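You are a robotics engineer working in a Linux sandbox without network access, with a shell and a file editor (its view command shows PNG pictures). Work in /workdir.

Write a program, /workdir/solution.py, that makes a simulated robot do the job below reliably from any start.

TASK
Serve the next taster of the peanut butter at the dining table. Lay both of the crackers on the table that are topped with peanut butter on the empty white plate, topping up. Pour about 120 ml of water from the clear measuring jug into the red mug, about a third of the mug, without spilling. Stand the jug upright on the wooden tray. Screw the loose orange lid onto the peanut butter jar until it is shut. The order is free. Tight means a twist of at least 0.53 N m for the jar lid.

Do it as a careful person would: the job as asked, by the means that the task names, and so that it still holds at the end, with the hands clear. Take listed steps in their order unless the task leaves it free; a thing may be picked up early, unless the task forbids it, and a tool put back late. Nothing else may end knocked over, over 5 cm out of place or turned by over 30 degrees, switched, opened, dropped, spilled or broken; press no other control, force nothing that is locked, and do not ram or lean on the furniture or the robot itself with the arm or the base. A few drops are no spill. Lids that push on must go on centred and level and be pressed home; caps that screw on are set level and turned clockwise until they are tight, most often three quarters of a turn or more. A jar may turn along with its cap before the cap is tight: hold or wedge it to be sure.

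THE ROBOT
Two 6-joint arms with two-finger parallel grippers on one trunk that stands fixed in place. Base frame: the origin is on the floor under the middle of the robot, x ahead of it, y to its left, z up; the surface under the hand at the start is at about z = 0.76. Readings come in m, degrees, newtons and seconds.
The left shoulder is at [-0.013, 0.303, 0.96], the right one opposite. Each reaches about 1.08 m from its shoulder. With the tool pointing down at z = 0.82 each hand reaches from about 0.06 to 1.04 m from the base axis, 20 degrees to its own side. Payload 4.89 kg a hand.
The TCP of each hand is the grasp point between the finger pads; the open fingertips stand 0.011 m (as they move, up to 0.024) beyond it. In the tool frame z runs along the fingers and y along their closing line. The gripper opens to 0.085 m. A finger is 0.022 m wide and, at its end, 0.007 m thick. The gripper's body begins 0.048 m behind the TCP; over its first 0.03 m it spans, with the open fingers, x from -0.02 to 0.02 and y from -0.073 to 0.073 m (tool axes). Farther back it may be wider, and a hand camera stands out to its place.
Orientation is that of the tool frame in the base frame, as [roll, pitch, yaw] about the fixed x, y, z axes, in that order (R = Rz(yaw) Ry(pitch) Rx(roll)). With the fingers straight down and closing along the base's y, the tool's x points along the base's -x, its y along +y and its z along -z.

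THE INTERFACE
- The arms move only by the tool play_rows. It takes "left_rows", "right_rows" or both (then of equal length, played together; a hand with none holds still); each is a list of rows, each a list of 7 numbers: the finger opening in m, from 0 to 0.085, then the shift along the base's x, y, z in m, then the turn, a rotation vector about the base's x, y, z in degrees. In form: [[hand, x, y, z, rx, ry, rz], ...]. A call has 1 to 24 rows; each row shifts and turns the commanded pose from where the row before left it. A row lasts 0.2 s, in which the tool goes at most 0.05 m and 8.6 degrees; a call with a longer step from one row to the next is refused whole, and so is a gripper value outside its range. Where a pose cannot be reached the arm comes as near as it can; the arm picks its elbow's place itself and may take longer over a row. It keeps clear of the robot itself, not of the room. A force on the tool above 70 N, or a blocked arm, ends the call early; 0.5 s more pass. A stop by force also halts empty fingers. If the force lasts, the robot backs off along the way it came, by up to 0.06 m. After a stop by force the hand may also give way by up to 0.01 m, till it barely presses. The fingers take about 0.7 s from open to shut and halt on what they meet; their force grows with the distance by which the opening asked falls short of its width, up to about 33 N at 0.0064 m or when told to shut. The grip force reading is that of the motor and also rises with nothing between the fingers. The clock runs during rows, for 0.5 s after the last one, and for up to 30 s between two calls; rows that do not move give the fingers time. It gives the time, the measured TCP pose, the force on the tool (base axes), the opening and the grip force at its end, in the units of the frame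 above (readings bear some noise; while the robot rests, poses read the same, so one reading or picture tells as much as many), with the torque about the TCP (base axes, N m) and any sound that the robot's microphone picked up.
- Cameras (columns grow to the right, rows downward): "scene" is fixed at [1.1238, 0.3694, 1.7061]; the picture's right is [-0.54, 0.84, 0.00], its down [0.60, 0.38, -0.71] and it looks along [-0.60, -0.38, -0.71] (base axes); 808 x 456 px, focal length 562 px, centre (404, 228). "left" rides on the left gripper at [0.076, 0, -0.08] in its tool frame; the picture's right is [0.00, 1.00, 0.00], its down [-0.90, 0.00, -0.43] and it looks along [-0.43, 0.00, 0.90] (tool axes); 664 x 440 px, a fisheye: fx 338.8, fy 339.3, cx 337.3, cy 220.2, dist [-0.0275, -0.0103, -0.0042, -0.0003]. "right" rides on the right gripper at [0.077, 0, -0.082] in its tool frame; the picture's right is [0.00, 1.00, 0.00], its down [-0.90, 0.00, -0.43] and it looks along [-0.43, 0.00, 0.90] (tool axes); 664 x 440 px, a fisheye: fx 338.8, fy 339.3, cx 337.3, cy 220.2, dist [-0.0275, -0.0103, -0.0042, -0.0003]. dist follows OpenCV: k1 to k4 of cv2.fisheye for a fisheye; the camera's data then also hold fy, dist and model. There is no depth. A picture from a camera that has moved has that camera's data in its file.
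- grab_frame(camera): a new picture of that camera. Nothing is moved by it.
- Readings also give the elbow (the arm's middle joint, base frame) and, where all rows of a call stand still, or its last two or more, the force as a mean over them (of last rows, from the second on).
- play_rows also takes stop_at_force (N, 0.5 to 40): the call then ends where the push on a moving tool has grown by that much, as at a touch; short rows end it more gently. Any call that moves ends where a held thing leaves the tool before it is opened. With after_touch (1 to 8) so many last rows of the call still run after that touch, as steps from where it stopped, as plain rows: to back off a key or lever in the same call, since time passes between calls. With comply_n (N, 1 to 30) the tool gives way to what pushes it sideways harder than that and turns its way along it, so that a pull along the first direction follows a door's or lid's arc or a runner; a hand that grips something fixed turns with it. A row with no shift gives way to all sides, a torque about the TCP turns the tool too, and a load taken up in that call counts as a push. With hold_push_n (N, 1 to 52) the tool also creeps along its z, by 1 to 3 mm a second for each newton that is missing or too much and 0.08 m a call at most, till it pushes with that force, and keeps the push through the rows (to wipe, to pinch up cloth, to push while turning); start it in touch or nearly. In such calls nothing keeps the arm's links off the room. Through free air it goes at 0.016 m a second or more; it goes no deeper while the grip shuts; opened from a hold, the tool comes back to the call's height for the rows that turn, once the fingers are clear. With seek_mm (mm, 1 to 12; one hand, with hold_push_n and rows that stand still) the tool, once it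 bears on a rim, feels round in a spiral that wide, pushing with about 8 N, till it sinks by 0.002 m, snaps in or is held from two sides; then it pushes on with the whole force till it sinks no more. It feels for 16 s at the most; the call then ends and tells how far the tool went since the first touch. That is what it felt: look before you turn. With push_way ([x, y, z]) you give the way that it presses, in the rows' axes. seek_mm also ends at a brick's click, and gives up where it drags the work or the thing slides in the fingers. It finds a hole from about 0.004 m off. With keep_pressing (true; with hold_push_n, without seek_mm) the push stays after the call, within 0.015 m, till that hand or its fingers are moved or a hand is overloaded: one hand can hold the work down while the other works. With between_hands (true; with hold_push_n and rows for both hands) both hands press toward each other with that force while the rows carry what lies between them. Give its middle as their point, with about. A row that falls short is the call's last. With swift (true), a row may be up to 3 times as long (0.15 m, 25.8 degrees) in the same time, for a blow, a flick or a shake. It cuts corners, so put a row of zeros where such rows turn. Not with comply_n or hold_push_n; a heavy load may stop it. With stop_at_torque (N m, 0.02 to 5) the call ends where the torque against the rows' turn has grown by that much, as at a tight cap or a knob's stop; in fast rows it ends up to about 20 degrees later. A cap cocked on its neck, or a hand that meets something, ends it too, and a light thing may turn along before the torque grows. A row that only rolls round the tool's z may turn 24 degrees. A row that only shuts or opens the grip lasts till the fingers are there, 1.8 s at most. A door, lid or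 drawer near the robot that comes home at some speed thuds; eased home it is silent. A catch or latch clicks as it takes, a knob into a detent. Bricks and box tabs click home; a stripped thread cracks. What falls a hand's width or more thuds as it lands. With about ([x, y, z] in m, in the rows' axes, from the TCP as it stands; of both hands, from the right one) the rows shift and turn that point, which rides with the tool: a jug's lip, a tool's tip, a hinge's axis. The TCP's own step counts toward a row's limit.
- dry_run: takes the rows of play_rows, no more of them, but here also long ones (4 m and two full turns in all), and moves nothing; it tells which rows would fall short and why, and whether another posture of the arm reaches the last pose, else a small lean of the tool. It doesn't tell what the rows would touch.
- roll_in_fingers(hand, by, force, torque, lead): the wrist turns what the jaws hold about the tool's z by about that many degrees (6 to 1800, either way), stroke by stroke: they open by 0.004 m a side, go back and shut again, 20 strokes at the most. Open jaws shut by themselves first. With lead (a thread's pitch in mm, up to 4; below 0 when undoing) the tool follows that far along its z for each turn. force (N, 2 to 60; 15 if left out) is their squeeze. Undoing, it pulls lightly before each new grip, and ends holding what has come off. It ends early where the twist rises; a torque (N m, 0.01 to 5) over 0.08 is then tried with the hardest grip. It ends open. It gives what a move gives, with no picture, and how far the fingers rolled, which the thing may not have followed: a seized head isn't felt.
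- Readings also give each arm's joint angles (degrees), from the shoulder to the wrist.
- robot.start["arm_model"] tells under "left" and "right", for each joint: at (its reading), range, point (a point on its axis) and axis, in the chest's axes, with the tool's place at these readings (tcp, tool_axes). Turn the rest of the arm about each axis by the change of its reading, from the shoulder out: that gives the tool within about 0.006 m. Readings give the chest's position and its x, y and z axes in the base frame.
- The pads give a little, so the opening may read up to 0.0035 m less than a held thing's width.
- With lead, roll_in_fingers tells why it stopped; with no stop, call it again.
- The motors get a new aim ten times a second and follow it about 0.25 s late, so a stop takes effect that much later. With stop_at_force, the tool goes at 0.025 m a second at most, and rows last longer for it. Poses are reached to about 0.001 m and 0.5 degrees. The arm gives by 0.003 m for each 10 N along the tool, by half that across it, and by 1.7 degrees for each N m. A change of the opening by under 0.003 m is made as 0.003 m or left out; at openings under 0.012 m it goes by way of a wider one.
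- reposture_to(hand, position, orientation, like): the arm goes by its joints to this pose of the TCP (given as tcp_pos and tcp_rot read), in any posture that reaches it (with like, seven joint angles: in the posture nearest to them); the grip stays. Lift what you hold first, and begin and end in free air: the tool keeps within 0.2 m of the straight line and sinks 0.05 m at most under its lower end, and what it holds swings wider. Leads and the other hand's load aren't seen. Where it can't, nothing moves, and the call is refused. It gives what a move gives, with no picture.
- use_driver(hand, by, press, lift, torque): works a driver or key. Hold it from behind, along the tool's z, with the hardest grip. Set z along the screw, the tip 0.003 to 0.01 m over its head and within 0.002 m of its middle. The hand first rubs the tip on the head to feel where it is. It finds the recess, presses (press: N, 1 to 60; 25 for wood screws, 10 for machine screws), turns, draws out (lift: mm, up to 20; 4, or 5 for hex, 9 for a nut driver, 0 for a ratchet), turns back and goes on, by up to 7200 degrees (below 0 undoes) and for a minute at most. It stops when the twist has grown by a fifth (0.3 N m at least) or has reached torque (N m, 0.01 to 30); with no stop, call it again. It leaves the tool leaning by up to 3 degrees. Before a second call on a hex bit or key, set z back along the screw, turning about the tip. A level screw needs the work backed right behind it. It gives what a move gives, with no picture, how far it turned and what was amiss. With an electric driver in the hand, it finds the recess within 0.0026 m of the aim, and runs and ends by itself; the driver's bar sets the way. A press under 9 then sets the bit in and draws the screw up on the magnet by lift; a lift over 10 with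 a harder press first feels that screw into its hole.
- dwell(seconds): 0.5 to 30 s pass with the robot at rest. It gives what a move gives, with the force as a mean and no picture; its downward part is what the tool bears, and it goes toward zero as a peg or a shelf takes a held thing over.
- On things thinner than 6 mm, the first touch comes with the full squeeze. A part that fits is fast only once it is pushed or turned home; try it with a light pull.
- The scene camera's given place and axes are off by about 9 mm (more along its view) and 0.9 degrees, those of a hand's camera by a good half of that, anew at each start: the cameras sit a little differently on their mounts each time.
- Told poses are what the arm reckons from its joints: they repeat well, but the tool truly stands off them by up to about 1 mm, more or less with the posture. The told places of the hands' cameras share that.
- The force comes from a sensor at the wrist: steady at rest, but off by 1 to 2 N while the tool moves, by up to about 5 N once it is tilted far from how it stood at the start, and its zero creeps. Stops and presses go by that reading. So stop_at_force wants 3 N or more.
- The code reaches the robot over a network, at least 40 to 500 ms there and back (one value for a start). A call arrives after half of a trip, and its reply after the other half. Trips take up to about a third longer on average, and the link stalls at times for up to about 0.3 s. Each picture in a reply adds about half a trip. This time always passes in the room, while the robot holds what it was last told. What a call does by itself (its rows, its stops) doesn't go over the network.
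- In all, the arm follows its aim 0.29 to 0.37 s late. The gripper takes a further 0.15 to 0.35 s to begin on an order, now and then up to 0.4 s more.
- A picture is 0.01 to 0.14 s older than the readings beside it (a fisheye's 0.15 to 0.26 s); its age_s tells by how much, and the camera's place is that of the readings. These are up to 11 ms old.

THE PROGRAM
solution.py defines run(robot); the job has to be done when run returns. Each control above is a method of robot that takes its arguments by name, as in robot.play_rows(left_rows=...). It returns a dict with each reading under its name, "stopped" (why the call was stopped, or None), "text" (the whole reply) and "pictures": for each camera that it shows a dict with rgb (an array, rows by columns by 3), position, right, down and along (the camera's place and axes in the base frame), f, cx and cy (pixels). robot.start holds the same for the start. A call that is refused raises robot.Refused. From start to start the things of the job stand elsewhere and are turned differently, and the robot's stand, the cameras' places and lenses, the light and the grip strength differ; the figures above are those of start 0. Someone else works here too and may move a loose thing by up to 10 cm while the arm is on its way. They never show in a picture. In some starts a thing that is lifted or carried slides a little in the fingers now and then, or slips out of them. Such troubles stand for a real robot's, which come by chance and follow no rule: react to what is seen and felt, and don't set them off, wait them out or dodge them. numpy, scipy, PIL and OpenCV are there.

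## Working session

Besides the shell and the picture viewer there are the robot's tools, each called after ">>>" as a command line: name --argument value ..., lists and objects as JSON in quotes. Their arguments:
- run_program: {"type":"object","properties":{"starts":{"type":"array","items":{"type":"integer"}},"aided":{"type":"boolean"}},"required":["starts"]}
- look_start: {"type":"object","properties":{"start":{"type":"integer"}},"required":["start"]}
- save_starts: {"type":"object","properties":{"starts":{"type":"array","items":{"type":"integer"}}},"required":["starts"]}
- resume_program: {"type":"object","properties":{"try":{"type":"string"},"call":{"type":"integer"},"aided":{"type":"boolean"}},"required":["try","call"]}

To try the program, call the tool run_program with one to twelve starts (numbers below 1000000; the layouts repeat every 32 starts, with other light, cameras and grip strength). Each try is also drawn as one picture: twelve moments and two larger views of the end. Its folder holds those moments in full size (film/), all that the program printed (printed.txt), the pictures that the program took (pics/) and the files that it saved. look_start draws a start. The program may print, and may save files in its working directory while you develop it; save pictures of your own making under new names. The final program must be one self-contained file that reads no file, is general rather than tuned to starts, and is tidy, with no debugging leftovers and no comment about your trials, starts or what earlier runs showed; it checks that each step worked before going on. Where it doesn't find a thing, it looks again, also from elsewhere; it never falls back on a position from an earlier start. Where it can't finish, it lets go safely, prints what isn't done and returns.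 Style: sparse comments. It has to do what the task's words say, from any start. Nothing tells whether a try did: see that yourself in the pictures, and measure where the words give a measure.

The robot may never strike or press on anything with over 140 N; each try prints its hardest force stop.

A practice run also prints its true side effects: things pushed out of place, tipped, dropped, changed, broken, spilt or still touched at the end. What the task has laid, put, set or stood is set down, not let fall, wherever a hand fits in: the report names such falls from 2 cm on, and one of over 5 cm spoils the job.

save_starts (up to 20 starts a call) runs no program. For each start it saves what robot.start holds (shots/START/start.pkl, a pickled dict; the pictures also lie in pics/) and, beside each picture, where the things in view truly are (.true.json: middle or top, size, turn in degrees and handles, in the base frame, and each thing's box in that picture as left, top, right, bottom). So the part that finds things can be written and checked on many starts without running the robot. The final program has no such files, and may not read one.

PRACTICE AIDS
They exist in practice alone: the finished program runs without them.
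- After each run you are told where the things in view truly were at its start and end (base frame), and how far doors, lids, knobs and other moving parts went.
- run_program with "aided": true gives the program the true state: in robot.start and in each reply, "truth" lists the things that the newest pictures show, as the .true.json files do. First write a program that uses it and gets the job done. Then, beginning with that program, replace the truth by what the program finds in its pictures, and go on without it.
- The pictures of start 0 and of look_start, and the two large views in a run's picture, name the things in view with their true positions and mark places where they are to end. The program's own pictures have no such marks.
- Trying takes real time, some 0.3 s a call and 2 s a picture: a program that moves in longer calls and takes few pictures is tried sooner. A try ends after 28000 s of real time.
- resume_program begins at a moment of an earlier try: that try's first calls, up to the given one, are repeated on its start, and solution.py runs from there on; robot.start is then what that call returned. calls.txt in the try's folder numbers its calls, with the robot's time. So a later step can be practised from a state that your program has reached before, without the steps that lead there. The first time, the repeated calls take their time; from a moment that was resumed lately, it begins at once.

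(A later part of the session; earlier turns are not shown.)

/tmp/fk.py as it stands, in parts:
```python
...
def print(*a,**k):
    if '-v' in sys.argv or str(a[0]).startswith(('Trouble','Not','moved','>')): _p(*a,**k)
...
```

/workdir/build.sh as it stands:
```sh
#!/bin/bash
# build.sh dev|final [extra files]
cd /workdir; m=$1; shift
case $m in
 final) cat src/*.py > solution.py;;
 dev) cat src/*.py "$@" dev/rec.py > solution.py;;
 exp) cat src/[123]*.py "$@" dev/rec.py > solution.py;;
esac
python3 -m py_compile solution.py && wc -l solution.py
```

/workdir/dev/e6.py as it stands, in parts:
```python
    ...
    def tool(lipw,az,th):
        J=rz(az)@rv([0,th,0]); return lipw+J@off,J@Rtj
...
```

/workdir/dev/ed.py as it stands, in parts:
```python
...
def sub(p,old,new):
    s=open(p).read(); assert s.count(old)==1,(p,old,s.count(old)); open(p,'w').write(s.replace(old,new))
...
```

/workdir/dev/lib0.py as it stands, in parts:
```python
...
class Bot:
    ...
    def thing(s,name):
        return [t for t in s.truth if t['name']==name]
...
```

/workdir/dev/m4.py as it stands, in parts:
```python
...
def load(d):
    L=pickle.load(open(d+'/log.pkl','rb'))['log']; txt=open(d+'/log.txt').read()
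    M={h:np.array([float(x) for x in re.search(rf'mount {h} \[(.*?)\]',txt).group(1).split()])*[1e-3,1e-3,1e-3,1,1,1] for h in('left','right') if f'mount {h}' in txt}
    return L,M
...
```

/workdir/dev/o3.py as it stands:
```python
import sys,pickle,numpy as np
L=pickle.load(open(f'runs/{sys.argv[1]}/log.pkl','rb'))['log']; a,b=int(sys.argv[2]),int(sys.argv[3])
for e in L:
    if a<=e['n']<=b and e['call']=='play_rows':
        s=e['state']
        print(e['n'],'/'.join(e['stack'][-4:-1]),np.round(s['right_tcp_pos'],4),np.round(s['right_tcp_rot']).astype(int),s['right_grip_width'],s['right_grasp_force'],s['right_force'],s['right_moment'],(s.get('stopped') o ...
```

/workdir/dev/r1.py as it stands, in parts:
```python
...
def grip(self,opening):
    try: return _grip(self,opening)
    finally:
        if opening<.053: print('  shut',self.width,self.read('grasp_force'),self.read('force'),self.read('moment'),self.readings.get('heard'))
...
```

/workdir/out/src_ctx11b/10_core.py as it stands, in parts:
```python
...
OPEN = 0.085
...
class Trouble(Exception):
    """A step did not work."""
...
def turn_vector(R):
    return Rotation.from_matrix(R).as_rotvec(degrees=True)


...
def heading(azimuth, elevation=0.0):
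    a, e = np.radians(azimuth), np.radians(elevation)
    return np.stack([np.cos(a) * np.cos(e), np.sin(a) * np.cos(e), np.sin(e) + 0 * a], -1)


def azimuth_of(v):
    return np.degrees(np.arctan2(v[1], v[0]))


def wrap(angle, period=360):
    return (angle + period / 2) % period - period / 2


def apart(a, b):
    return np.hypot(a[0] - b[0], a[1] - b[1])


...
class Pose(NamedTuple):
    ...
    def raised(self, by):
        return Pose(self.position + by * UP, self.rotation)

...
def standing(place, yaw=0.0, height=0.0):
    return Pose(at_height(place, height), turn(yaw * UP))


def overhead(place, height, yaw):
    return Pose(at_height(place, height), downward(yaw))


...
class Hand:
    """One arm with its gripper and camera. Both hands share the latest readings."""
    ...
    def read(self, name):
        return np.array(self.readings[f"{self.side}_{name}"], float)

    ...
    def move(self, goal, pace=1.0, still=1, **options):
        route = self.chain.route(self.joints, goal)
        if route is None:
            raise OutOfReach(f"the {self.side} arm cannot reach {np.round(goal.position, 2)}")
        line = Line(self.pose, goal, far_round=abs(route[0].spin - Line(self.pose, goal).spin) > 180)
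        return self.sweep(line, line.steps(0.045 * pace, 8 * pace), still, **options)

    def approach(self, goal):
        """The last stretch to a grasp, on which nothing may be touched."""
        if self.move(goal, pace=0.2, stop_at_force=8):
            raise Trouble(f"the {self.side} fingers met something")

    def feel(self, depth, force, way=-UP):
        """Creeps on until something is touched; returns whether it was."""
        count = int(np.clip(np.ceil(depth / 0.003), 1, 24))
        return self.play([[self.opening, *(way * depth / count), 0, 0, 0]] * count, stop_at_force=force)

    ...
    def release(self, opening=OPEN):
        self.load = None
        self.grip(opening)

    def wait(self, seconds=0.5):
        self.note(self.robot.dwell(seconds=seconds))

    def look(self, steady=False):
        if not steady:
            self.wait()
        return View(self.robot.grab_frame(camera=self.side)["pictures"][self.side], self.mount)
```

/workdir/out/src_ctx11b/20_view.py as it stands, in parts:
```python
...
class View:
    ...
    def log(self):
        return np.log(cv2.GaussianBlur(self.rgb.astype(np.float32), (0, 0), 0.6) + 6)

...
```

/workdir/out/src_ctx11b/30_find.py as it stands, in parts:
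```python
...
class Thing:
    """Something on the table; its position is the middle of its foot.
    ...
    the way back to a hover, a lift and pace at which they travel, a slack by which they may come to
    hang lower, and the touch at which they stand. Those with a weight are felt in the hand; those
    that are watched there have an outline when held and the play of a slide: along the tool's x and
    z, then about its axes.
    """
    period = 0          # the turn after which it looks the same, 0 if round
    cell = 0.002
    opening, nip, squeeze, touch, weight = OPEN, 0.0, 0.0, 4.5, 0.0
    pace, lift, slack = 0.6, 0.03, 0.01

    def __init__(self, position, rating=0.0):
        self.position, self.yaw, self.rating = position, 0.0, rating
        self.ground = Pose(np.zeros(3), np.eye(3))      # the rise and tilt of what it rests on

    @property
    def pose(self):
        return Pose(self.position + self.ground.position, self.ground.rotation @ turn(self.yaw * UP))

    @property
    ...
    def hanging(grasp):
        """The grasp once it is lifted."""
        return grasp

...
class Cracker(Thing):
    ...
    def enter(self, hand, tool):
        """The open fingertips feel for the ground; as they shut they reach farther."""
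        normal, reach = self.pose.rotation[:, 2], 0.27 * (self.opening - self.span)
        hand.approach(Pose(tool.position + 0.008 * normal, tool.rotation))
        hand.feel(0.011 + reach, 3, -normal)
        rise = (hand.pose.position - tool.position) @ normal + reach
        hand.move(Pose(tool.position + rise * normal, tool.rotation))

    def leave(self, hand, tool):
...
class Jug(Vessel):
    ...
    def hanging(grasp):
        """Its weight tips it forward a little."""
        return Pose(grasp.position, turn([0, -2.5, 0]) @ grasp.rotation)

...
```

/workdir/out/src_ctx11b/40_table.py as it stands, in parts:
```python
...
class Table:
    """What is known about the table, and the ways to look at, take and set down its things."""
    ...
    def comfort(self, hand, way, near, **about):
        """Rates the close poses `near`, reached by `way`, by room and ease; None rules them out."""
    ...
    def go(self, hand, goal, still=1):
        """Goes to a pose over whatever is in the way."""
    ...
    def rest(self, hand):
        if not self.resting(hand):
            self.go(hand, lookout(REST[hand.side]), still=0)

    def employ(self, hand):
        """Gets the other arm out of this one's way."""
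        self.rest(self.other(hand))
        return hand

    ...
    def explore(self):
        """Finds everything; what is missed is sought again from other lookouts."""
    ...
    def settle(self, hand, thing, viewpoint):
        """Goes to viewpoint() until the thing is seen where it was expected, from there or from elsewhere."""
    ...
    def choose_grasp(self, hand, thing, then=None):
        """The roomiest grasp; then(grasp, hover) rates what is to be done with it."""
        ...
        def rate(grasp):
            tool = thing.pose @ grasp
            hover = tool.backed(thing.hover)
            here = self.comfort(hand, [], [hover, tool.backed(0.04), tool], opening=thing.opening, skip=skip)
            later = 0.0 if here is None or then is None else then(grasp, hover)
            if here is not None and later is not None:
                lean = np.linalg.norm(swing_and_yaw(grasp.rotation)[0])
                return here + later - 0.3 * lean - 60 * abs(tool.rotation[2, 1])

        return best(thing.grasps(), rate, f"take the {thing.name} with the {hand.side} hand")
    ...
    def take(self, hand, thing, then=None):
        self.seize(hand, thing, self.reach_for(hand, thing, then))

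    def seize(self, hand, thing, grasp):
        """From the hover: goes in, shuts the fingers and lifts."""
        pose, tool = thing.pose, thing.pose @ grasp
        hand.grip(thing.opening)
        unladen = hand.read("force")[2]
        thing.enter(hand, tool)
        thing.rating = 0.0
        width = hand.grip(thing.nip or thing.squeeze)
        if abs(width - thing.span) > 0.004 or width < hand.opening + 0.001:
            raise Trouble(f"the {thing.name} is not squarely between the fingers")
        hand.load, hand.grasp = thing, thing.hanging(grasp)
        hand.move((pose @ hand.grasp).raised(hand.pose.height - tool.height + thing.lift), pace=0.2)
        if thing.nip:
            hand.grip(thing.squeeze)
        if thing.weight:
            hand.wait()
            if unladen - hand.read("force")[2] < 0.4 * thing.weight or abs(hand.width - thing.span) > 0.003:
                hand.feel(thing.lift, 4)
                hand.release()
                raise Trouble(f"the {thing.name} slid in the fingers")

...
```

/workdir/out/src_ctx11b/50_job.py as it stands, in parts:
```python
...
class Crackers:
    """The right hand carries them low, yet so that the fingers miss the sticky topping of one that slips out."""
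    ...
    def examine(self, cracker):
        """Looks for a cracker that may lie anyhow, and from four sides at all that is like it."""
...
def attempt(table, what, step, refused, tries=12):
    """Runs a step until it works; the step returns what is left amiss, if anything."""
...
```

>>> run_program --starts '[82818]' --aided true

```text
start 82818: the program ran to its end; ended at 182 s after 99 calls; force stops 0; side effects: none; picture: runs/038_start82818/film.png
truly, at the start (base frame, m): topped cracker middle [0.506, -0.384, 0.762], turned -168.0 degrees; snack plate middle [0.62, -0.13, 0.77], turned -180.0 degrees; topped cracker middle [0.507, -0.283, 0.762], turned -48.0 degrees; measuring jug middle [0.328, -0.265, 0.832], turned 59.0 degrees; mug middle [0.301, 0.04, 0.807], turned 31.0 degrees; wooden tray middle [0.438, 0.353, 0.791], turned -95.0 degrees; peanut butter jar middle [0.621, -0.447, 0.808], turned -141.0 degrees; pine cone middle [0.629, -0.759, 0.943], turned -160.0 degrees; teaspoon middle [0.705, 0.035, 0.767], turned -85.0 degrees; mini pumpkin middle [0.39, -0.778, 0.957], turned -160.0 degrees; pepper shaker cap middle [0.603, -0.732, 0.864], turned -180.0 degrees; teaspoon middle [0.762, 0.04, 0.767], turned -92.0 degrees; salt shaker cap middle [0.663, -0.732, 0.864], turned -180.0 degrees; mug middle [0.685, 0.205, 0.807], turned 150.0 degrees; peanut butter dollop middle [0.505, -0.384, 0.769]; frozen button middle [0.443, -0.724, 0.837], slid to -0.0 (shut 0.0, open 0.002)
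truly, at the end (base frame, m): topped cracker middle [0.506, -0.384, 0.762], turned -168.0 degrees; snack plate middle [0.62, -0.13, 0.77], turned 180.0 degrees; topped cracker middle [0.572, -0.169, 0.775], turned -4.0 degrees; measuring jug middle [0.328, -0.265, 0.832], turned 59.0 degrees; mug middle [0.301, 0.04, 0.807], turned 31.0 degrees; wooden tray middle [0.438, 0.353, 0.791], turned -95.0 degrees; peanut butter jar middle [0.621, -0.447, 0.808], turned -141.0 degrees; peanut butter dollop middle [0.572, -0.167, 0.781]; jar lid middle [0.599, -0.306, 0.77], turned -180.0 degrees; teaspoon middle [0.705, 0.035, 0.767], turned -85.0 degrees; tasting card middle [0.67, -0.368, 0.76], its own corners [[0.766, -0.321, 0.76], [0.597, -0.29, 0.76], [0.574, -0.414, 0.76], [0.743, -0.445, 0.76]], 100% lying open; peanut butter dollop middle [0.505, -0.384, 0.769]; teaspoon middle [0.762, 0.04, 0.767], turned -92.0 degrees; mug middle [0.685, 0.205, 0.807], turned 150.0 degrees; slice of bread middle [0.908, 0.066, 0.773]; bread plate middle [0.908, 0.065, 0.77], turned 180.0 degrees
truly, parts that move: frozen button slides from 0 (shut) to 2 (open) mm: -0 at the start, -0 to -0 on the way, -0 at the end; stop button slides from 0 (shut) to 2 (open) mm: -0 at the start, -0 to -0 on the way, -0 at the end; reheat button slides from 0 (shut) to 2 (open) mm: -0 at the start, -0 to -0 on the way, -0 at the end; strong button slides from 0 (shut) to 2 (open) mm: -0 at the start, -0 to -0 on the way, -0 at the end; brew button slides from 0 (shut) to 2 (open) mm: -0 at the start, -0 to -0 on the way, -0 at the end; browning dial turns from 0 (shut) to 250 (open) degrees: 100 at the start, 100 to 100 on the way, 100 at the end; cancel button slides from 0 (shut) to 2 (open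) mm: -0 at the start, -0 to -0 on the way, -0 at the end
solution.py:1976: RuntimeWarning: invalid value encountered in arccos
  'lean',round(np.degrees(np.arccos(-tool.rotation[:,2]@n))),'rise',round((hand.pose.position-tool.position)@n*1e3,1),'F',hand.read('force'))
Traceback (most recent call last):
  File "solution.py", line 2073, in run
    try: _run(_RB[0])
         ~~~~^^^^^^^^
  File "solution.py", line 2004, in run
    if not attempt(table, 'x', step, robot.Refused, 3): break
           ~~~~~~~^^^^^^^^^^^^^^^^^^^^^^^^^^^^^^^^^^^^
  File "solution.py", line 1946, in attempt
    amiss = step()
  File "solution.py", line 1994, in step
    table.take(hand, cracker)
    ~~~~~~~~~~^^^^^^^^^^^^^^^
  File "solution.py", line 1269, in take
    self.seize(hand, thing, self.reach_for(hand, thing, then))
    ~~~~~~~~~~^^^^^^^^^^^^^^^^^^^^^^^^^^^^^^^^^^^^^^^^^^^^^^^^
  File "solution.py", line 2053, in g
    r=f(s,*a,**k); after(s,a,r,pre); return r
  File "solution.py", line 1276, in seize
    thing.enter(hand, tool)
    ~~~~~~~~~~~^^^^^^^^^^^^
  File "solution.py", line 1976, in enter
    'lean',round(np.degrees(np.arccos(-tool.rotation[:,2]@n))),'rise',round((hand.pose.position-tool.position)@n*1e3,1),'F',hand.read('force'))
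           ~~~~~^^^^^^^^^^^^^^^^^^^^^^^^^^^^^^^^^^^^^^^^^^^^^^
ValueError: cannot convert float NaN to integer
```

```bash
cd /workdir && sed -i 's/np.arccos(-tool.rotation\[:,2\]@n)/np.arccos(min(1,-tool.rotation[:,2]@n))/' dev/r1.py && ./build.sh dev dev/r1.py
```

```text
2075 solution.py
```

>>> run_program --starts '[82818]' --aided true

```text
start 82818: the program ran to its end; ended at 489 s after 269 calls; force stops 0; side effects: none; picture: runs/039_start82818/film.png
truly, at the start (base frame, m): topped cracker middle [0.506, -0.384, 0.762], turned -168.0 degrees; snack plate middle [0.62, -0.13, 0.77], turned -180.0 degrees; topped cracker middle [0.507, -0.283, 0.762], turned -48.0 degrees; measuring jug middle [0.328, -0.265, 0.832], turned 59.0 degrees; mug middle [0.301, 0.04, 0.807], turned 31.0 degrees; wooden tray middle [0.438, 0.353, 0.791], turned -95.0 degrees; peanut butter jar middle [0.621, -0.447, 0.808], turned -141.0 degrees; pine cone middle [0.629, -0.759, 0.943], turned -160.0 degrees; teaspoon middle [0.705, 0.035, 0.767], turned -85.0 degrees; mini pumpkin middle [0.39, -0.778, 0.957], turned -160.0 degrees; pepper shaker cap middle [0.603, -0.732, 0.864], turned -180.0 degrees; teaspoon middle [0.762, 0.04, 0.767], turned -92.0 degrees; salt shaker cap middle [0.663, -0.732, 0.864], turned -180.0 degrees; mug middle [0.685, 0.205, 0.807], turned 150.0 degrees; peanut butter dollop middle [0.505, -0.384, 0.769]; frozen button middle [0.443, -0.724, 0.837], slid to -0.0 (shut 0.0, open 0.002)
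truly, at the end (base frame, m): topped cracker middle [0.506, -0.384, 0.762], turned -168.0 degrees; snack plate middle [0.62, -0.13, 0.77], turned -180.0 degrees; topped cracker middle [0.586, -0.163, 0.772], turned -11.0 degrees; measuring jug middle [0.328, -0.265, 0.832], turned 59.0 degrees; mug middle [0.301, 0.04, 0.807], turned 31.0 degrees; wooden tray middle [0.438, 0.353, 0.791], turned -95.0 degrees; peanut butter jar middle [0.621, -0.447, 0.808], turned -141.0 degrees; brew button middle [0.82, -0.712, 1.02], slid to -0.0 (shut 0.0, open 0.002); pine cone middle [0.629, -0.759, 0.943], turned -160.0 degrees; tasting card middle [0.67, -0.368, 0.76], its own corners [[0.766, -0.321, 0.76], [0.597, -0.29, 0.76], [0.574, -0.414, 0.76], [0.743, -0.445, 0.76]], 100% lying open; peanut butter dollop middle [0.505, -0.384, 0.769]
truly, parts that move: frozen button slides from 0 (shut) to 2 (open) mm: -0 at the start, -0 to -0 on the way, -0 at the end; stop button slides from 0 (shut) to 2 (open) mm: -0 at the start, -0 to -0 on the way, -0 at the end; reheat button slides from 0 (shut) to 2 (open) mm: -0 at the start, -0 to -0 on the way, -0 at the end; strong button slides from 0 (shut) to 2 (open) mm: -0 at the start, -0 to -0 on the way, -0 at the end; brew button slides from 0 (shut) to 2 (open) mm: -0 at the start, -0 to -0 on the way, -0 at the end; browning dial turns from 0 (shut) to 250 (open) degrees: 100 at the start, 100 to 100 on the way, 100 at the end; cancel button slides from 0 (shut) to 2 (open) mm: -0 at the start, -0 to -0 on the way, -0 at the end
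55 Trouble: the cracker slipped out of the right hand
82 Trouble: the cracker slipped out of the right hand
152 Trouble: the cracker is not squarely between the fingers
174 Trouble: the cracker is not squarely between the fingers
221 Trouble: the cracker slipped out of the right hand
243 Trouble: the cracker is not squarely between the fingers
265 Trouble: the cracker is not squarely between the fingers
268 Not done: x (the cracker is not squarely between the fingers)
```

```bash
cd /workdir && grep -h "enter\|shut\|Trouble\|Not done" runs/039_start82818/log.txt | cut -c1-170
```

```text
  51   96.0 enter d 189 tilt 0 rel -10 closing-radial -10 lean 0 rise 0.7 F [-0.5  0.  -0.3]
  53   97.8   shut 0.0532 6.0 [ 0.4 -0.5 -0.2] [ 0.06  0.04 -0.01] None
  55  101.6 Trouble: the cracker slipped out of the right hand
  78  142.0 enter d 143 tilt 0 rel 8 closing-radial -82 lean 0 rise 0.3 F [-0.1 -0.2  0. ]
  80  144.6   shut 0.0528 9.1 [-0.3 -0.3  0. ] [ 0.03 -0.04 -0.01] None
  82  149.0 Trouble: the cracker slipped out of the right hand
 102  187.7 enter d 79 tilt 18 rel 23 closing-radial -68 lean 0 rise 1.0 F [-0.6  0.6 -0.4]
 104  189.7   shut 0.0528 11.4 [-0.7  0.4 -0.5] [-0.08 -0.09  0.06] None
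 126  231.4 enter d 49 tilt 12 rel 38 closing-radial -52 lean 0 rise 3.8 F [-0.3  0.   0.2]
 128  233.4   shut 0.0532 11.0 [-0.3  0.2  0. ] [-0.04 -0.06  0.03] None
 150  276.0 enter d 43 tilt 8 rel -45 closing-radial 45 lean 0 rise 2.5 F [-0.4  0.4  0. ]
 152  277.8   shut 0.05 1.9 [-0.2  1.1  3.9] [-0.04 -0.03 -0.01] None
 152  277.8 Trouble: the cracker is not squarely between the fingers
 172  316.2 enter d 43 tilt 9 rel 44 closing-radial 45 lean 0 rise 2.3 F [-0.7  0.1 -0.3]
 174  318.0   shut 0.0512 1.3 [-0.5  0.9  2.9] [-0.07 -0.11  0.  ] None
 174  318.0 Trouble: the cracker is not squarely between the fingers
 194  353.6 enter d 43 tilt 9 rel 40 closing-radial -50 lean 0 rise 2.4 F [-1.  -0.2  0.1]
 196  355.4   shut 0.0532 6.9 [-0.6 -0.4  0.4] [ 0.06 -0.11  0.03] None
 218  396.6 enter d 52 tilt 12 rel 38 closing-radial -53 lean 0 rise 1.3 F [-1.2  0.   0. ]
 220  398.4   shut 0.0528 7.5 [-1.   0.3 -0.2] [-0.06 -0.14  0.04] None
 221  400.0 Trouble: the cracker slipped out of the right hand
 241  439.6 enter d 48 tilt 9 rel 36 closing-radial 36 lean 0 rise 1.5 F [-0.3 -0.4 -0.2]
 243  441.4   shut 0.0512 1.3 [-0.4  0.3  4. ] [-0.15 -0.1   0.  ] None
 243  441.4 Trouble: the cracker is not squarely between the fingers
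 263  479.3 enter d 47 tilt 9 rel 36 closing-radial 36 lean 0 rise 0.9 F [-0.6  0.   0.1]
 265  481.1   shut 0.0512 2.4 [-0.1  0.9  3.3] [-0.1  -0.06 -0.01] None
 265  481.1 Trouble: the cracker is not squarely between the fingers
 268  486.5 Not done: x (the cracker is not squarely between the fingers)
```

```bash
cd /workdir && grep -h "study" runs/039_start82818/log.txt | cut -c1-170; python3 dev/o3.py 039_start82818 146 153; python3 dev/o3.py 039_start82818 259 266; python3 - <<'E'
import pickle,cv2,numpy as np
L=pickle.load(open('runs/039_start82818/log.pkl','rb'))['log']
ims=[]
for e in L:
    if e['call']=='grab_frame' and 'enter' in e['stack']:
        im=cv2.imdecode(e['pic']['png'],1)[:,:,::-1].copy(); im=cv2.resize(im[180:400,170:510],None,fx=1.5,fy=1.5,interpolation=cv2.INTER_CUBIC)
        cv2.putText(im,str(e['n']),(5,25),0,.8,(0,0,255),2); ims.append(im)
ims=ims[1:10]
while len(ims)<9: ims.append(0*ims[0])
cv2.imwrite('out/a.png',np.vstack([np.hstack(ims[i:i+3]) for i in (0,3,6)]))
E
```

```text
  70  124.2 study None [ 0.5317 -0.2445  0.7571] tilt 2 yaw 60 rating 0.7 [([0.531, -0.245, 0.762], 59.0, 0)]
  97  173.4 study None [ 0.5767 -0.1969  0.7746] tilt 18 yaw 80 rating 0.71 [([0.577, -0.197, 0.778], 79.0, 17)]
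 121  217.9 study None [ 0.5893 -0.1693  0.768 ] tilt 12 yaw 90 rating 0.67 [([0.588, -0.169, 0.773], 1.0, 10)]
 145  260.9 study None [ 0.5957 -0.1667  0.7675] tilt 8 yaw 11 rating 0.67 [([0.596, -0.167, 0.772], 11.0, 6)]
 167  300.9 study None [ 0.5957 -0.1666  0.7679] tilt 9 yaw 10 rating 0.68 [([0.596, -0.167, 0.772], 11.0, 7)]
 189  340.5 study None [ 0.5975 -0.1673  0.7671] tilt 9 yaw 9 rating 0.67 [([0.597, -0.167, 0.772], 10.0, 7)]
 213  383.2 study None [ 0.5818 -0.1662  0.7697] tilt 12 yaw 81 rating 0.68 [([0.582, -0.166, 0.773], 81.0, 11)]
 236  425.1 study None [ 0.5849 -0.1636  0.7691] tilt 9 yaw 79 rating 0.69 [([0.585, -0.164, 0.772], 79.0, 8)]
 258  464.4 study None [ 0.5853 -0.1634  0.769 ] tilt 9 yaw 79 rating 0.66 [([0.586, -0.164, 0.772], 79.0, 7)]
146 go/move/sweep [ 0.6068 -0.1546  0.887 ] [-176   -6 -168] 0.0644 0.1 [-0.3, 0.2, -0.3] [-0.05, -0.05, 0.02]  
147 seize/grip/grip [ 0.6067 -0.1547  0.887 ] [-176   -6 -168] 0.0604 0.0 [-0.2, -0.1, -0.3] [0.01, -0.05, 0.01]  
148 approach/move/sweep [ 0.5994 -0.1648  0.7956] [-176   -6 -169] 0.0604 0.1 [-0.1, 0.3, -0.3] [-0.04, -0.01, 0.02]  
149 enter/g/feel [ 0.5987 -0.1658  0.7883] [-176   -6 -169] 0.0604 0.3 [-0.4, -0.1, 0.4] [0.02, -0.09, 0.02] stopped in row 5 (right hand): the force on t 
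150 enter/move/sweep [ 0.5974 -0.164   0.7903] [-176   -6 -169] 0.0604 0.1 [-0.4, 0.4, 0.0] [-0.06, -0.05, 0.02]  
152 seize/grip/grip [ 0.5981 -0.1634  0.792 ] [-176   -7 -169] 0.05 1.9 [-0.2, 1.1, 3.9] [-0.04, -0.03, -0.01]  
153 release/grip/grip [ 0.5981 -0.1634  0.7923] [-176   -7 -169] 0.0668 0.1 [-0.6, -0.4, -0.1] [0.05, -0.09, 0.0]  
259 go/move/sweep [ 0.6034 -0.1579  0.888 ] [-176   -8  169] 0.0688 0.1 [-0.2, 0.2, -0.1] [-0.04, -0.01, -0.01]  
260 seize/grip/grip [ 0.6034 -0.1578  0.8878] [-176   -8  169] 0.06 0.0 [-0.5, 0.0, -0.3] [-0.02, -0.06, -0.01]  
261 approach/move/sweep [ 0.5899 -0.1617  0.7975] [-176   -8  169] 0.06 0.0 [-0.6, 0.0, 0.0] [0.0, -0.08, 0.0]  
262 enter/g/feel [ 0.5872 -0.1625  0.7887] [-176   -8  169] 0.06 0.2 [-0.4, 0.2, 0.5] [-0.03, -0.05, 0.02] stopped in row 5 (right hand): the force on t 
263 enter/move/sweep [ 0.589  -0.162   0.7902] [-176   -8  169] 0.06 0.1 [-0.6, 0.0, 0.1] [-0.02, -0.1, 0.01]  
265 seize/grip/grip [ 0.5896 -0.1617  0.7918] [-176   -8  169] 0.0512 2.4 [-0.1, 0.9, 3.3] [-0.1, -0.06, -0.01]  
266 release/grip/grip [ 0.5891 -0.1623  0.7904] [-176   -8  169] 0.0684 0.1 [-0.3, -0.3, 0.0] [0.03, -0.04, -0.01]  
```

View /workdir/out/a.png

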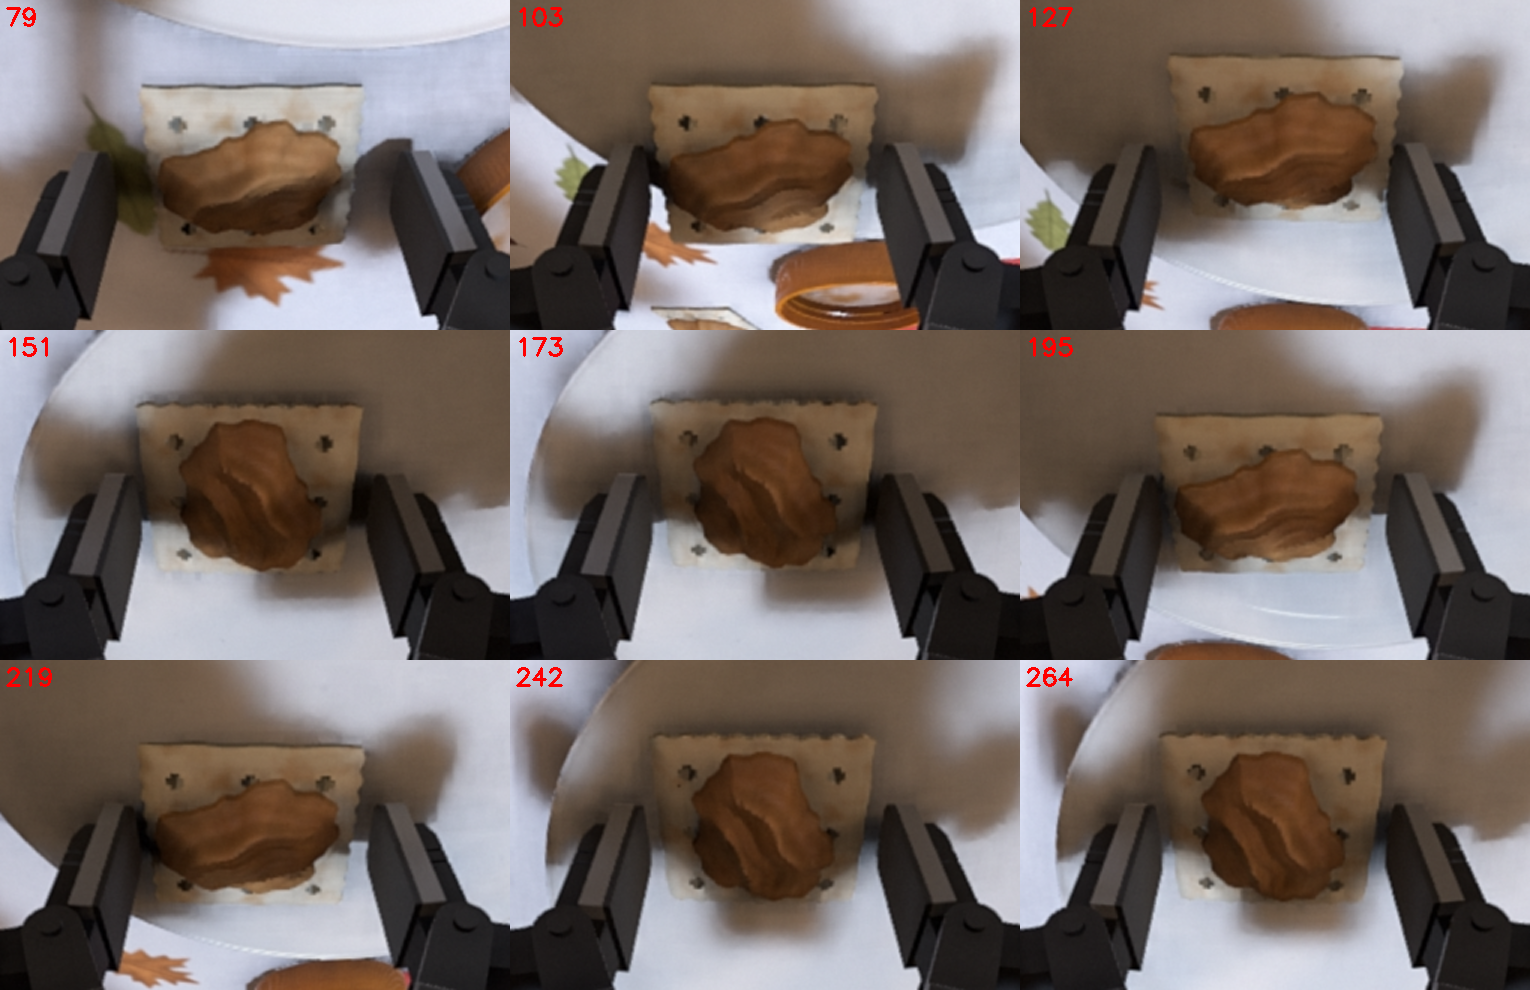

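```bash
cd /workdir && cat > dev/o4.py <<'E'
import glob,pickle,numpy as np,collections
from scipy.spatial.transform import Rotation as Ro
rows=[]
for f in sorted(glob.glob('runs/0[23]*/log.pkl')):
    if int(f[5:8])<24: continue
    L=pickle.load(open(f,'rb'))['log']; T=[]
    for i,e in enumerate(L):
        t=[t for t in e['truth'] or [] if t['name']=='topped cracker']
        if t and e['call']=='grab_frame': T=t
        s=e['state']
        if e['call']=='play_rows' and 'seize' in e['stack'] and 'grip' in e['stack'] and 'enter' not in e['stack'] and s['right_tcp_pos'][2]<.81 and .045<s['right_grip_width']<.056 and T:
            c=min(T,key=lambda t:np.hypot(*np.subtract(t['centre'],s['right_tcp_pos'])[:2]))
            if np.hypot(*np.subtract(c['centre'],s['right_tcp_pos'])[:2])>.02: continue
            R=Ro.from_euler('xyz',s['right_tcp_rot'],degrees=True).as_matrix()
            rel=(np.degrees(np.arctan2(R[1,1],R[0,1]))-c['yaw']+45)%180-45
            rows.append((round(rel/90),c['centre'][2]>.764,s['right_grip_width'],s['right_grasp_force'],c['size']))
for k in (0,1):
    for p in (False,True):
        r=[x for x in rows if x[0]==k and x[1]==p]
        print(k,p,len(r),sorted(collections.Counter(round(x[2]*1e3,1) for x in r).items()),'force',np.percentile([x[3] for x in r],[0,50,100]))
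print(rows[0][4],rows[-1][4])
E
python3 dev/o4.py
```

```text
0 False 55 [(52.6, 3), (52.7, 1), (52.8, 13), (52.9, 5), (53.0, 3), (53.1, 5), (53.2, 22), (53.3, 2), (53.6, 1)] force [ 3.   6.6 13.3]
0 True 23 [(49.9, 1), (50.4, 1), (50.8, 2), (51.1, 1), (51.3, 1), (51.6, 1), (52.8, 4), (52.9, 1), (53.2, 10), (53.3, 1)] force [ 0.1  4.2 11.4]
1 False 76 [(52.6, 2), (52.7, 3), (52.8, 13), (52.9, 9), (53.0, 3), (53.1, 3), (53.2, 29), (53.3, 14)] force [ 3.2  6.2 12.3]
1 True 25 [(50.0, 1), (51.2, 3), (51.7, 1), (52.8, 7), (52.9, 1), (53.2, 11), (53.3, 1)] force [1.3 4.8 8.3]
[0.053, 0.053, 0.004] [0.053, 0.053, 0.004]
```

```bash
cd /workdir && cat > dev/r2.py <<'E'

_enter=Cracker.enter
def mean(hand):
    hand.wait(); return hand.read('mean force')
def enter(self,hand,tool):
    _enter(self,hand,tool)
    if self.tilt<4: return
    pl=_PL[0].position; n=self.pose.rotation[:,2]; az=azimuth_of(self.position-pl)
    print('enter d',round(apart(self.position,pl)*1e3),'tilt',round(self.tilt),'rel',round(wrap(self.yaw-az,90)),'closing-radial',round(wrap(azimuth_of(tool.rotation[:,1])-az,360)),
          'rise',round((hand.pose.position-tool.position)@n*1e3,1),'off',((hand.pose.position-tool.position)@tool.rotation*1e3).round(1))
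    f0=mean(hand); p0=hand.pose; m0=hand.read('moment'); hand.look(steady=True)
    for w in (.057,.054,.0508):
        _grip(hand,w); f=mean(hand); R=p0.rotation
        print('   step',w,hand.width,hand.read('grasp_force'),'dF',((f-f0)@R).round(2),'dM',((hand.read('moment')-m0)@R).round(2),'dp',((hand.pose.position-p0.position)@R*1e3).round(1),'dR',turn_vector(R.T@hand.pose.rotation).round(1))
    hand.look(steady=True)
Cracker.enter=enter
_grip=Hand.grip
_PL=[]
def run(robot):
    table = Table(robot); table.explore()
    crackers = Crackers(table); hand = table.employ(table.right); plate = crackers.plate; _PL.append(plate)
    rng = np.random.default_rng(5)
    table.settle(hand, plate, lambda: overhead(plate.position - [0.03, 0.05, 0], 0.2, 180))
    hand.grip(.02)
    for r in (-.03,.02,.04,.05,.06,.07,.08,.088):
        hand.move(overhead(plate.position+r*heading(200),.05,200),still=0)
        hand.feel(.03,3); print('probe',round((hand.pose.position-plate.position)@heading(200)+.011,4),round(hand.pose.height,4))
        hand.move(hand.pose.raised(.02),still=0)
    hand.move(hand.pose.raised(.1),still=0); hand.grip(OPEN)
    order = sorted(crackers.crackers, key=lambda c: apart(c.position, plate.position)); cracker = order[0]
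    def step():
        if not cracker.rating: crackers.examine(cracker)
        table.take(hand, cracker)
        for _ in range(200):
            az = rng.uniform(215, 250); r = rng.uniform(.05, .062)
            pose = standing(plate.position + r * heading(az), cracker.yaw + wrap(az + 45 + rng.uniform(-8, 8) - cracker.yaw, 90), .024)
            c = table.comfort(hand, [], [(pose @ hand.grasp).raised(.1), (pose @ hand.grasp).raised(-.015)], load=hand.burden, skip=[plate])
            if c and c > 20: break
        table.go(hand, pose @ hand.grasp)
        hand.release(.064); hand.move(hand.pose.raised(.1), still=0)
        print('dropped at', r)
    for k in range(8):
        if not attempt(table, 'x', step, robot.Refused, 3): break
    table.rest(hand)
E
./build.sh dev dev/r2.py
```

```text
2083 solution.py
```

>>> run_program --starts '[82818]' --aided true

```text
start 82818: the program ran to its end; ended at 511 s after 309 calls; force stops 0; side effects: none; picture: runs/040_start82818/film.png
truly, at the start (base frame, m): topped cracker middle [0.506, -0.384, 0.762], turned -168.0 degrees; snack plate middle [0.62, -0.13, 0.77], turned -180.0 degrees; topped cracker middle [0.507, -0.283, 0.762], turned -48.0 degrees; measuring jug middle [0.328, -0.265, 0.832], turned 59.0 degrees; mug middle [0.301, 0.04, 0.807], turned 31.0 degrees; wooden tray middle [0.438, 0.353, 0.791], turned -95.0 degrees; peanut butter jar middle [0.621, -0.447, 0.808], turned -141.0 degrees; pine cone middle [0.629, -0.759, 0.943], turned -160.0 degrees; teaspoon middle [0.705, 0.035, 0.767], turned -85.0 degrees; mini pumpkin middle [0.39, -0.778, 0.957], turned -160.0 degrees; pepper shaker cap middle [0.603, -0.732, 0.864], turned -180.0 degrees; teaspoon middle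 [0.762, 0.04, 0.767], turned -92.0 degrees; salt shaker cap middle [0.663, -0.732, 0.864], turned -180.0 degrees; mug middle [0.685, 0.205, 0.807], turned 150.0 degrees; peanut butter dollop middle [0.505, -0.384, 0.769]; frozen button middle [0.443, -0.724, 0.837], slid to -0.0 (shut 0.0, open 0.002)
truly, at the end (base frame, m): topped cracker middle [0.506, -0.384, 0.762], turned -168.0 degrees; snack plate middle [0.619, -0.13, 0.77], turned -180.0 degrees; topped cracker middle [0.577, -0.173, 0.775], turned -97.0 degrees; measuring jug middle [0.328, -0.265, 0.832], turned 59.0 degrees; mug middle [0.301, 0.04, 0.807], turned 31.0 degrees; wooden tray middle [0.438, 0.353, 0.791], turned -95.0 degrees; peanut butter jar middle [0.621, -0.447, 0.808], turned -141.0 degrees; brew button middle [0.82, -0.712, 1.02], slid to -0.0 (shut 0.0, open 0.002); pine cone middle [0.629, -0.759, 0.943], turned -160.0 degrees; tasting card middle [0.67, -0.368, 0.76], its own corners [[0.766, -0.321, 0.76], [0.597, -0.29, 0.76], [0.574, -0.414, 0.76], [0.743, -0.445, 0.76]], 100% lying open; peanut butter dollop middle [0.505, -0.384, 0.769]
truly, parts that move: frozen button slides from 0 (shut) to 2 (open) mm: -0 at the start, -0 to -0 on the way, -0 at the end; stop button slides from 0 (shut) to 2 (open) mm: -0 at the start, -0 to -0 on the way, -0 at the end; reheat button slides from 0 (shut) to 2 (open) mm: -0 at the start, -0 to -0 on the way, -0 at the end; strong button slides from 0 (shut) to 2 (open) mm: -0 at the start, -0 to -0 on the way, -0 at the end; brew button slides from 0 (shut) to 2 (open) mm: -0 at the start, -0 to -0 on the way, -0 at the end; browning dial turns from 0 (shut) to 250 (open) degrees: 100 at the start, 100 to 100 on the way, 100 at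 the end
```

```bash
cd /workdir && grep -h "enter\|step\|probe\|Trouble\|Not done\|study" runs/040_start82818/log.txt | cut -c1-170
```

```text
  46   87.7 probe -0.0198 0.0303
  49   92.8 probe 0.0307 0.0303
  52   97.6 probe 0.0509 0.0304
  55  102.5 probe 0.0609 0.0303
  58  107.1 probe 0.0705 0.0336
  61  111.4 probe 0.0813 0.0374
  64  115.5 probe 0.0903 0.0415
  67  119.5 probe 0.0993 0.0443
  96  170.9 study None [ 0.5915 -0.1831  0.7712] tilt 14 yaw 20 rating 0.72 [([0.592, -0.183, 0.775], 21.0, 12)]
 101  184.4 enter d 59 tilt 14 rel -42 closing-radial 137 rise 1.9 off [ 0.1 -0.  -1.9]
 105  187.9    step 0.057 0.0576 0.1 dF [-0.    0.04  0.01] dM [ 0.06 -0.02 -0.  ] dp [0. 0. 0.] dR [-0.1  0.  -0. ]
 107  190.3    step 0.054 0.0544 0.0 dF [-0.04  0.02  0.01] dM [0.03 0.   0.  ] dp [0. 0. 0.] dR [-0.1  0.  -0. ]
 109  192.6    step 0.0508 0.0528 8.0 dF [ 0.01 -0.01  0.01] dM [ 0.04  0.01 -0.  ] dp [0. 0. 0.] dR [-0.1  0.  -0. ]
 128  222.5 study None [ 0.5892 -0.1612  0.7681] tilt 9 yaw 86 rating 0.69 [([0.589, -0.161, 0.771], 86.0, 7)]
 133  236.0 enter d 43 tilt 9 rel 40 closing-radial 130 rise 1.4 off [ 0.2 -0.1 -1.4]
 137  239.6    step 0.057 0.0576 0.1 dF [-0.06  0.05 -0.05] dM [0.   0.02 0.02] dp [ 0.1 -0.1 -0. ] dR [-0.5 -0.2  0.1]
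 139  241.9    step 0.054 0.0544 0.0 dF [-0.08  0.05 -0.04] dM [-0.03  0.03  0.01] dp [ 0.1 -0.1 -0. ] dR [-0.5 -0.2  0.1]
 141  244.2    step 0.0508 0.0528 8.2 dF [-0.18  0.07 -0.51] dM [-0.04  0.    0.02] dp [ 0.1 -0.1 -0.1] dR [-0.5 -0.1  0.1]
 160  273.1 study None [ 0.589  -0.1671  0.7686] tilt 10 yaw 87 rating 0.69 [([0.589, -0.167, 0.772], 86.0, 9)]
 165  286.6 enter d 47 tilt 10 rel 36 closing-radial 126 rise 1.4 off [-0.4 -0.7 -1.4]
 169  290.2    step 0.057 0.0576 0.0 dF [ 0.03 -0.    0.01] dM [ 0.1  -0.01  0.  ] dp [0. 0. 0.] dR [0. 0. 0.]
 171  292.5    step 0.054 0.0544 0.0 dF [-0.02  0.02  0.02] dM [ 0.04 -0.   -0.01] dp [0. 0. 0.] dR [0. 0. 0.]
 173  294.8    step 0.0508 0.0528 9.1 dF [-0.03  0.04 -0.24] dM [ 0.04  0.04 -0.01] dp [-0.  -0.  -0.1] dR [ 0.   0.1 -0. ]
 192  324.1 study None [ 0.6018 -0.1815  0.7697] tilt 13 yaw 20 rating 0.73 [([0.602, -0.181, 0.774], 20.0, 12)]
 197  337.3 enter d 54 tilt 13 rel 40 closing-radial 130 rise 3.1 off [ 0.3 -0.2 -3.1]
 201  340.8    step 0.057 0.0576 0.1 dF [ 0.03 -0.03 -0.03] dM [ 0.03 -0.02 -0.01] dp [0. 0. 0.] dR [0. 0. 0.]
 203  343.1    step 0.054 0.0544 0.0 dF [-0.03 -0.03  0.01] dM [ 0.01 -0.04 -0.  ] dp [0. 0. 0.] dR [0. 0. 0.]
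 205  345.4    step 0.0508 0.0528 8.4 dF [-0.07 -0.07 -0.31] dM [ 0.03 -0.01 -0.01] dp [-0.   0.  -0.1] dR [0. 0. 0.]
 224  374.3 study None [ 0.5801 -0.1779  0.7712] tilt 13 yaw 12 rating 0.71 [([0.581, -0.178, 0.775], 12.0, 11)]
 229  390.2 enter d 61 tilt 13 rel -39 closing-radial -128 rise 1.9 off [ 0.3  0.2 -1.9]
 233  393.7    step 0.057 0.0576 0.1 dF [-0.    0.02  0.05] dM [ 0.    0.07 -0.  ] dp [0. 0. 0.] dR [0. 0. 0.]
 235  396.0    step 0.054 0.0544 0.1 dF [0.01 0.01 0.03] dM [0.03 0.01 0.  ] dp [0. 0. 0.] dR [0. 0. 0.]
 237  398.3    step 0.0508 0.0532 8.9 dF [-0.02  0.03 -0.11] dM [0.01 0.03 0.01] dp [0. 0. 0.] dR [0. 0. 0.]
 256  425.7 study None [ 0.5983 -0.1739  0.7684] tilt 12 yaw 19 rating 0.71 [([0.598, -0.174, 0.773], 19.0, 9)]
 261  439.2 enter d 48 tilt 12 rel 44 closing-radial 134 rise 2.1 off [ 0.4 -0.6 -2.1]
 265  442.7    step 0.057 0.0576 0.1 dF [-0.03 -0.05  0.01] dM [ 0.    0.05 -0.  ] dp [0. 0. 0.] dR [0. 0. 0.]
 267  445.0    step 0.054 0.0544 0.1 dF [-0.01 -0.04 -0.02] dM [-0.03  0.08  0.  ] dp [0. 0. 0.] dR [0. 0. 0.]
 269  447.4    step 0.0508 0.0528 8.1 dF [ 0.03 -0.04  0.01] dM [ 0.   -0.03  0.  ] dp [0. 0. 0.] dR [0. 0. 0.]
 288  475.7 study None [ 0.5961 -0.1705  0.768 ] tilt 10 yaw 15 rating 0.7 [([0.596, -0.171, 0.772], 15.0, 8)]
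 293  488.9 enter d 46 tilt 10 rel 45 closing-radial 135 rise 2.9 off [ 0.2 -0.4 -2.9]
 297  492.4    step 0.057 0.0576 0.1 dF [-0.01  0.23 -0.17] dM [-0.02  0.   -0.01] dp [-0.   0.1 -0.1] dR [ 0.2 -0.4 -0.5]
 299  494.8    step 0.054 0.0544 0.0 dF [-0.    0.2  -0.14] dM [-0.01 -0.    0.  ] dp [-0.   0.1 -0.1] dR [ 0.2 -0.4 -0.5]
 301  497.1    step 0.0508 0.0528 9.0 dF [-0.05  0.22 -0.27] dM [-0.02  0.03 -0.01] dp [-0.   0.1 -0.1] dR [ 0.2 -0.4 -0.5]
```

```bash
cd /workdir && cat dev/ed.py && python3 - <<'E'
exec(open('dev/ed.py').read())
sub(F,'''        """The open fingertips feel for the ground; as they shut they reach farther."""
        normal, reach = self.pose.rotation[:, 2], 0.27 * (self.opening - self.span)
        hand.approach(Pose(tool.position + 0.008 * normal, tool.rotation))
        hand.feel(0.011 + reach, 3, -normal)
        rise = (hand.pose.position - tool.position) @ normal + reach
        hand.move(Pose(tool.position + rise * normal, tool.rotation))
''','''        """The open fingertips feel for the ground, then rise by what they reach farther as they close in."""
        normal, reach = self.pose.rotation[:, 2], 0.36 * (self.opening - 0.0585)
        hand.approach(Pose(tool.position + 0.008 * normal, tool.rotation))
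        hand.feel(0.012 + reach, 3, -normal)
        rise = (hand.pose.position - tool.position) @ normal + reach
        hand.move(Pose(tool.position + rise * normal, tool.rotation))
        hand.grip(self.span + 0.0015)
''')
sub(F,'''    pace, lift, slack = 0.6, 0.03, 0.01
''','''    pace, lift, slack = 0.6, 0.03, 0.01
    missed = np.zeros(3)    # the closing line of a grasp that has just failed
''')
sub(T,'''                return here + later - 0.3 * lean - 60 * abs(tool.rotation[2, 1])
''','''                closing = tool.rotation[:, 1]
                return here + later - 0.3 * lean - 60 * abs(closing[2]) - 20 * abs(closing @ thing.missed)
''')
sub(T,'''        thing.rating = 0.0
        width = hand.grip(thing.nip or thing.squeeze)
        if abs(width - thing.span) > 0.004 or width < hand.opening + 0.001:
            raise Trouble(f"the {thing.name} is not squarely between the fingers")
        hand.load, hand.grasp = thing, thing.hanging(grasp)
''','''        thing.rating, thing.missed = 0.0, tool.rotation[:, 1]
        width = hand.grip(thing.nip or thing.squeeze)
        if abs(width - thing.span) > 0.004 or width < hand.opening + 0.001:
            raise Trouble(f"the {thing.name} is not squarely between the fingers")
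        hand.load, hand.grasp, thing.missed = thing, thing.hanging(grasp), Thing.missed
''')
E
cat > dev/r3.py <<'E'

_enter=Cracker.enter
def enter(self,hand,tool):
    _enter(self,hand,tool)
    pl=_PL[0].position; n=self.pose.rotation[:,2]; az=azimuth_of(self.position-pl)
    print('enter d',round(apart(self.position,pl)*1e3),'tilt',round(self.tilt),'rel',round(wrap(self.yaw-az,90)),'clos',round(wrap(azimuth_of(tool.rotation[:,1])-az,180)),
          'roll',round(np.degrees(tool.rotation[2,1])),'off',((hand.pose.position-tool.position)@tool.rotation*1e3).round(1),'w',hand.width,'F',hand.read('force'))
Cracker.enter=enter
_grip=Hand.grip
def grip(self,opening):
    try: return _grip(self,opening)
    finally:
        if opening<.053: print('  shut',self.width,self.read('grasp_force'),self.read('force'),self.readings.get('heard'))
Hand.grip=grip
_PL=[]
def run(robot):
    table = Table(robot); table.explore()
    crackers = Crackers(table); hand = table.employ(table.right); plate = crackers.plate; _PL.append(plate)
    rng = np.random.default_rng(int(plate.position[0] * 1e6))
    table.settle(hand, plate, lambda: overhead(plate.position - [0.03, 0.05, 0], 0.2, 180))
    order = sorted(crackers.crackers, key=lambda c: apart(c.position, plate.position)); cracker = order[0]
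    def step():
        if not cracker.rating: crackers.examine(cracker)
        if not cracker.missed.any() and cracker.tilt>4 and rng.random()<.6:
            cracker.missed=(cracker.pose@table.choose_grasp(hand,cracker)).rotation[:,1]
        table.take(hand, cracker)
        for _ in range(200):
            az = rng.uniform(190, 280); r = rng.uniform(.05, .078)
            pose = standing(plate.position + r * heading(az), cracker.yaw + wrap(az + 45 + rng.uniform(-15, 15) - cracker.yaw, 90), .026)
            c = table.comfort(hand, [], [(pose @ hand.grasp).raised(.1), (pose @ hand.grasp).raised(-.015)], load=hand.burden, skip=[plate])
            if c and c > 20: break
        table.go(hand, pose @ hand.grasp)
        hand.release(.064); hand.move(hand.pose.raised(.1), still=0)
        print('dropped at', r)
    for k in range(11):
        if not attempt(table, 'x', step, robot.Refused, 4): break
    table.rest(hand)
E
./build.sh dev dev/r3.py
```

```text
import os; os.chdir('/workdir')
def sub(p,old,new):
    s=open(p).read(); assert s.count(old)==1,(p,old,s.count(old)); open(p,'w').write(s.replace(old,new))
def between(p,a,b,new):
    s=open(p).read(); assert s.count(a)==1,(a,s.count(a)); i=s.index(a); j=s.index(b,i); open(p,'w').write(s[:i]+new+s[j:])
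C,V,M,F,T,J='src/10_core.py','src/20_view.py','src/25_match.py','src/30_find.py','src/40_table.py','src/50_job.py'
2079 solution.py
```

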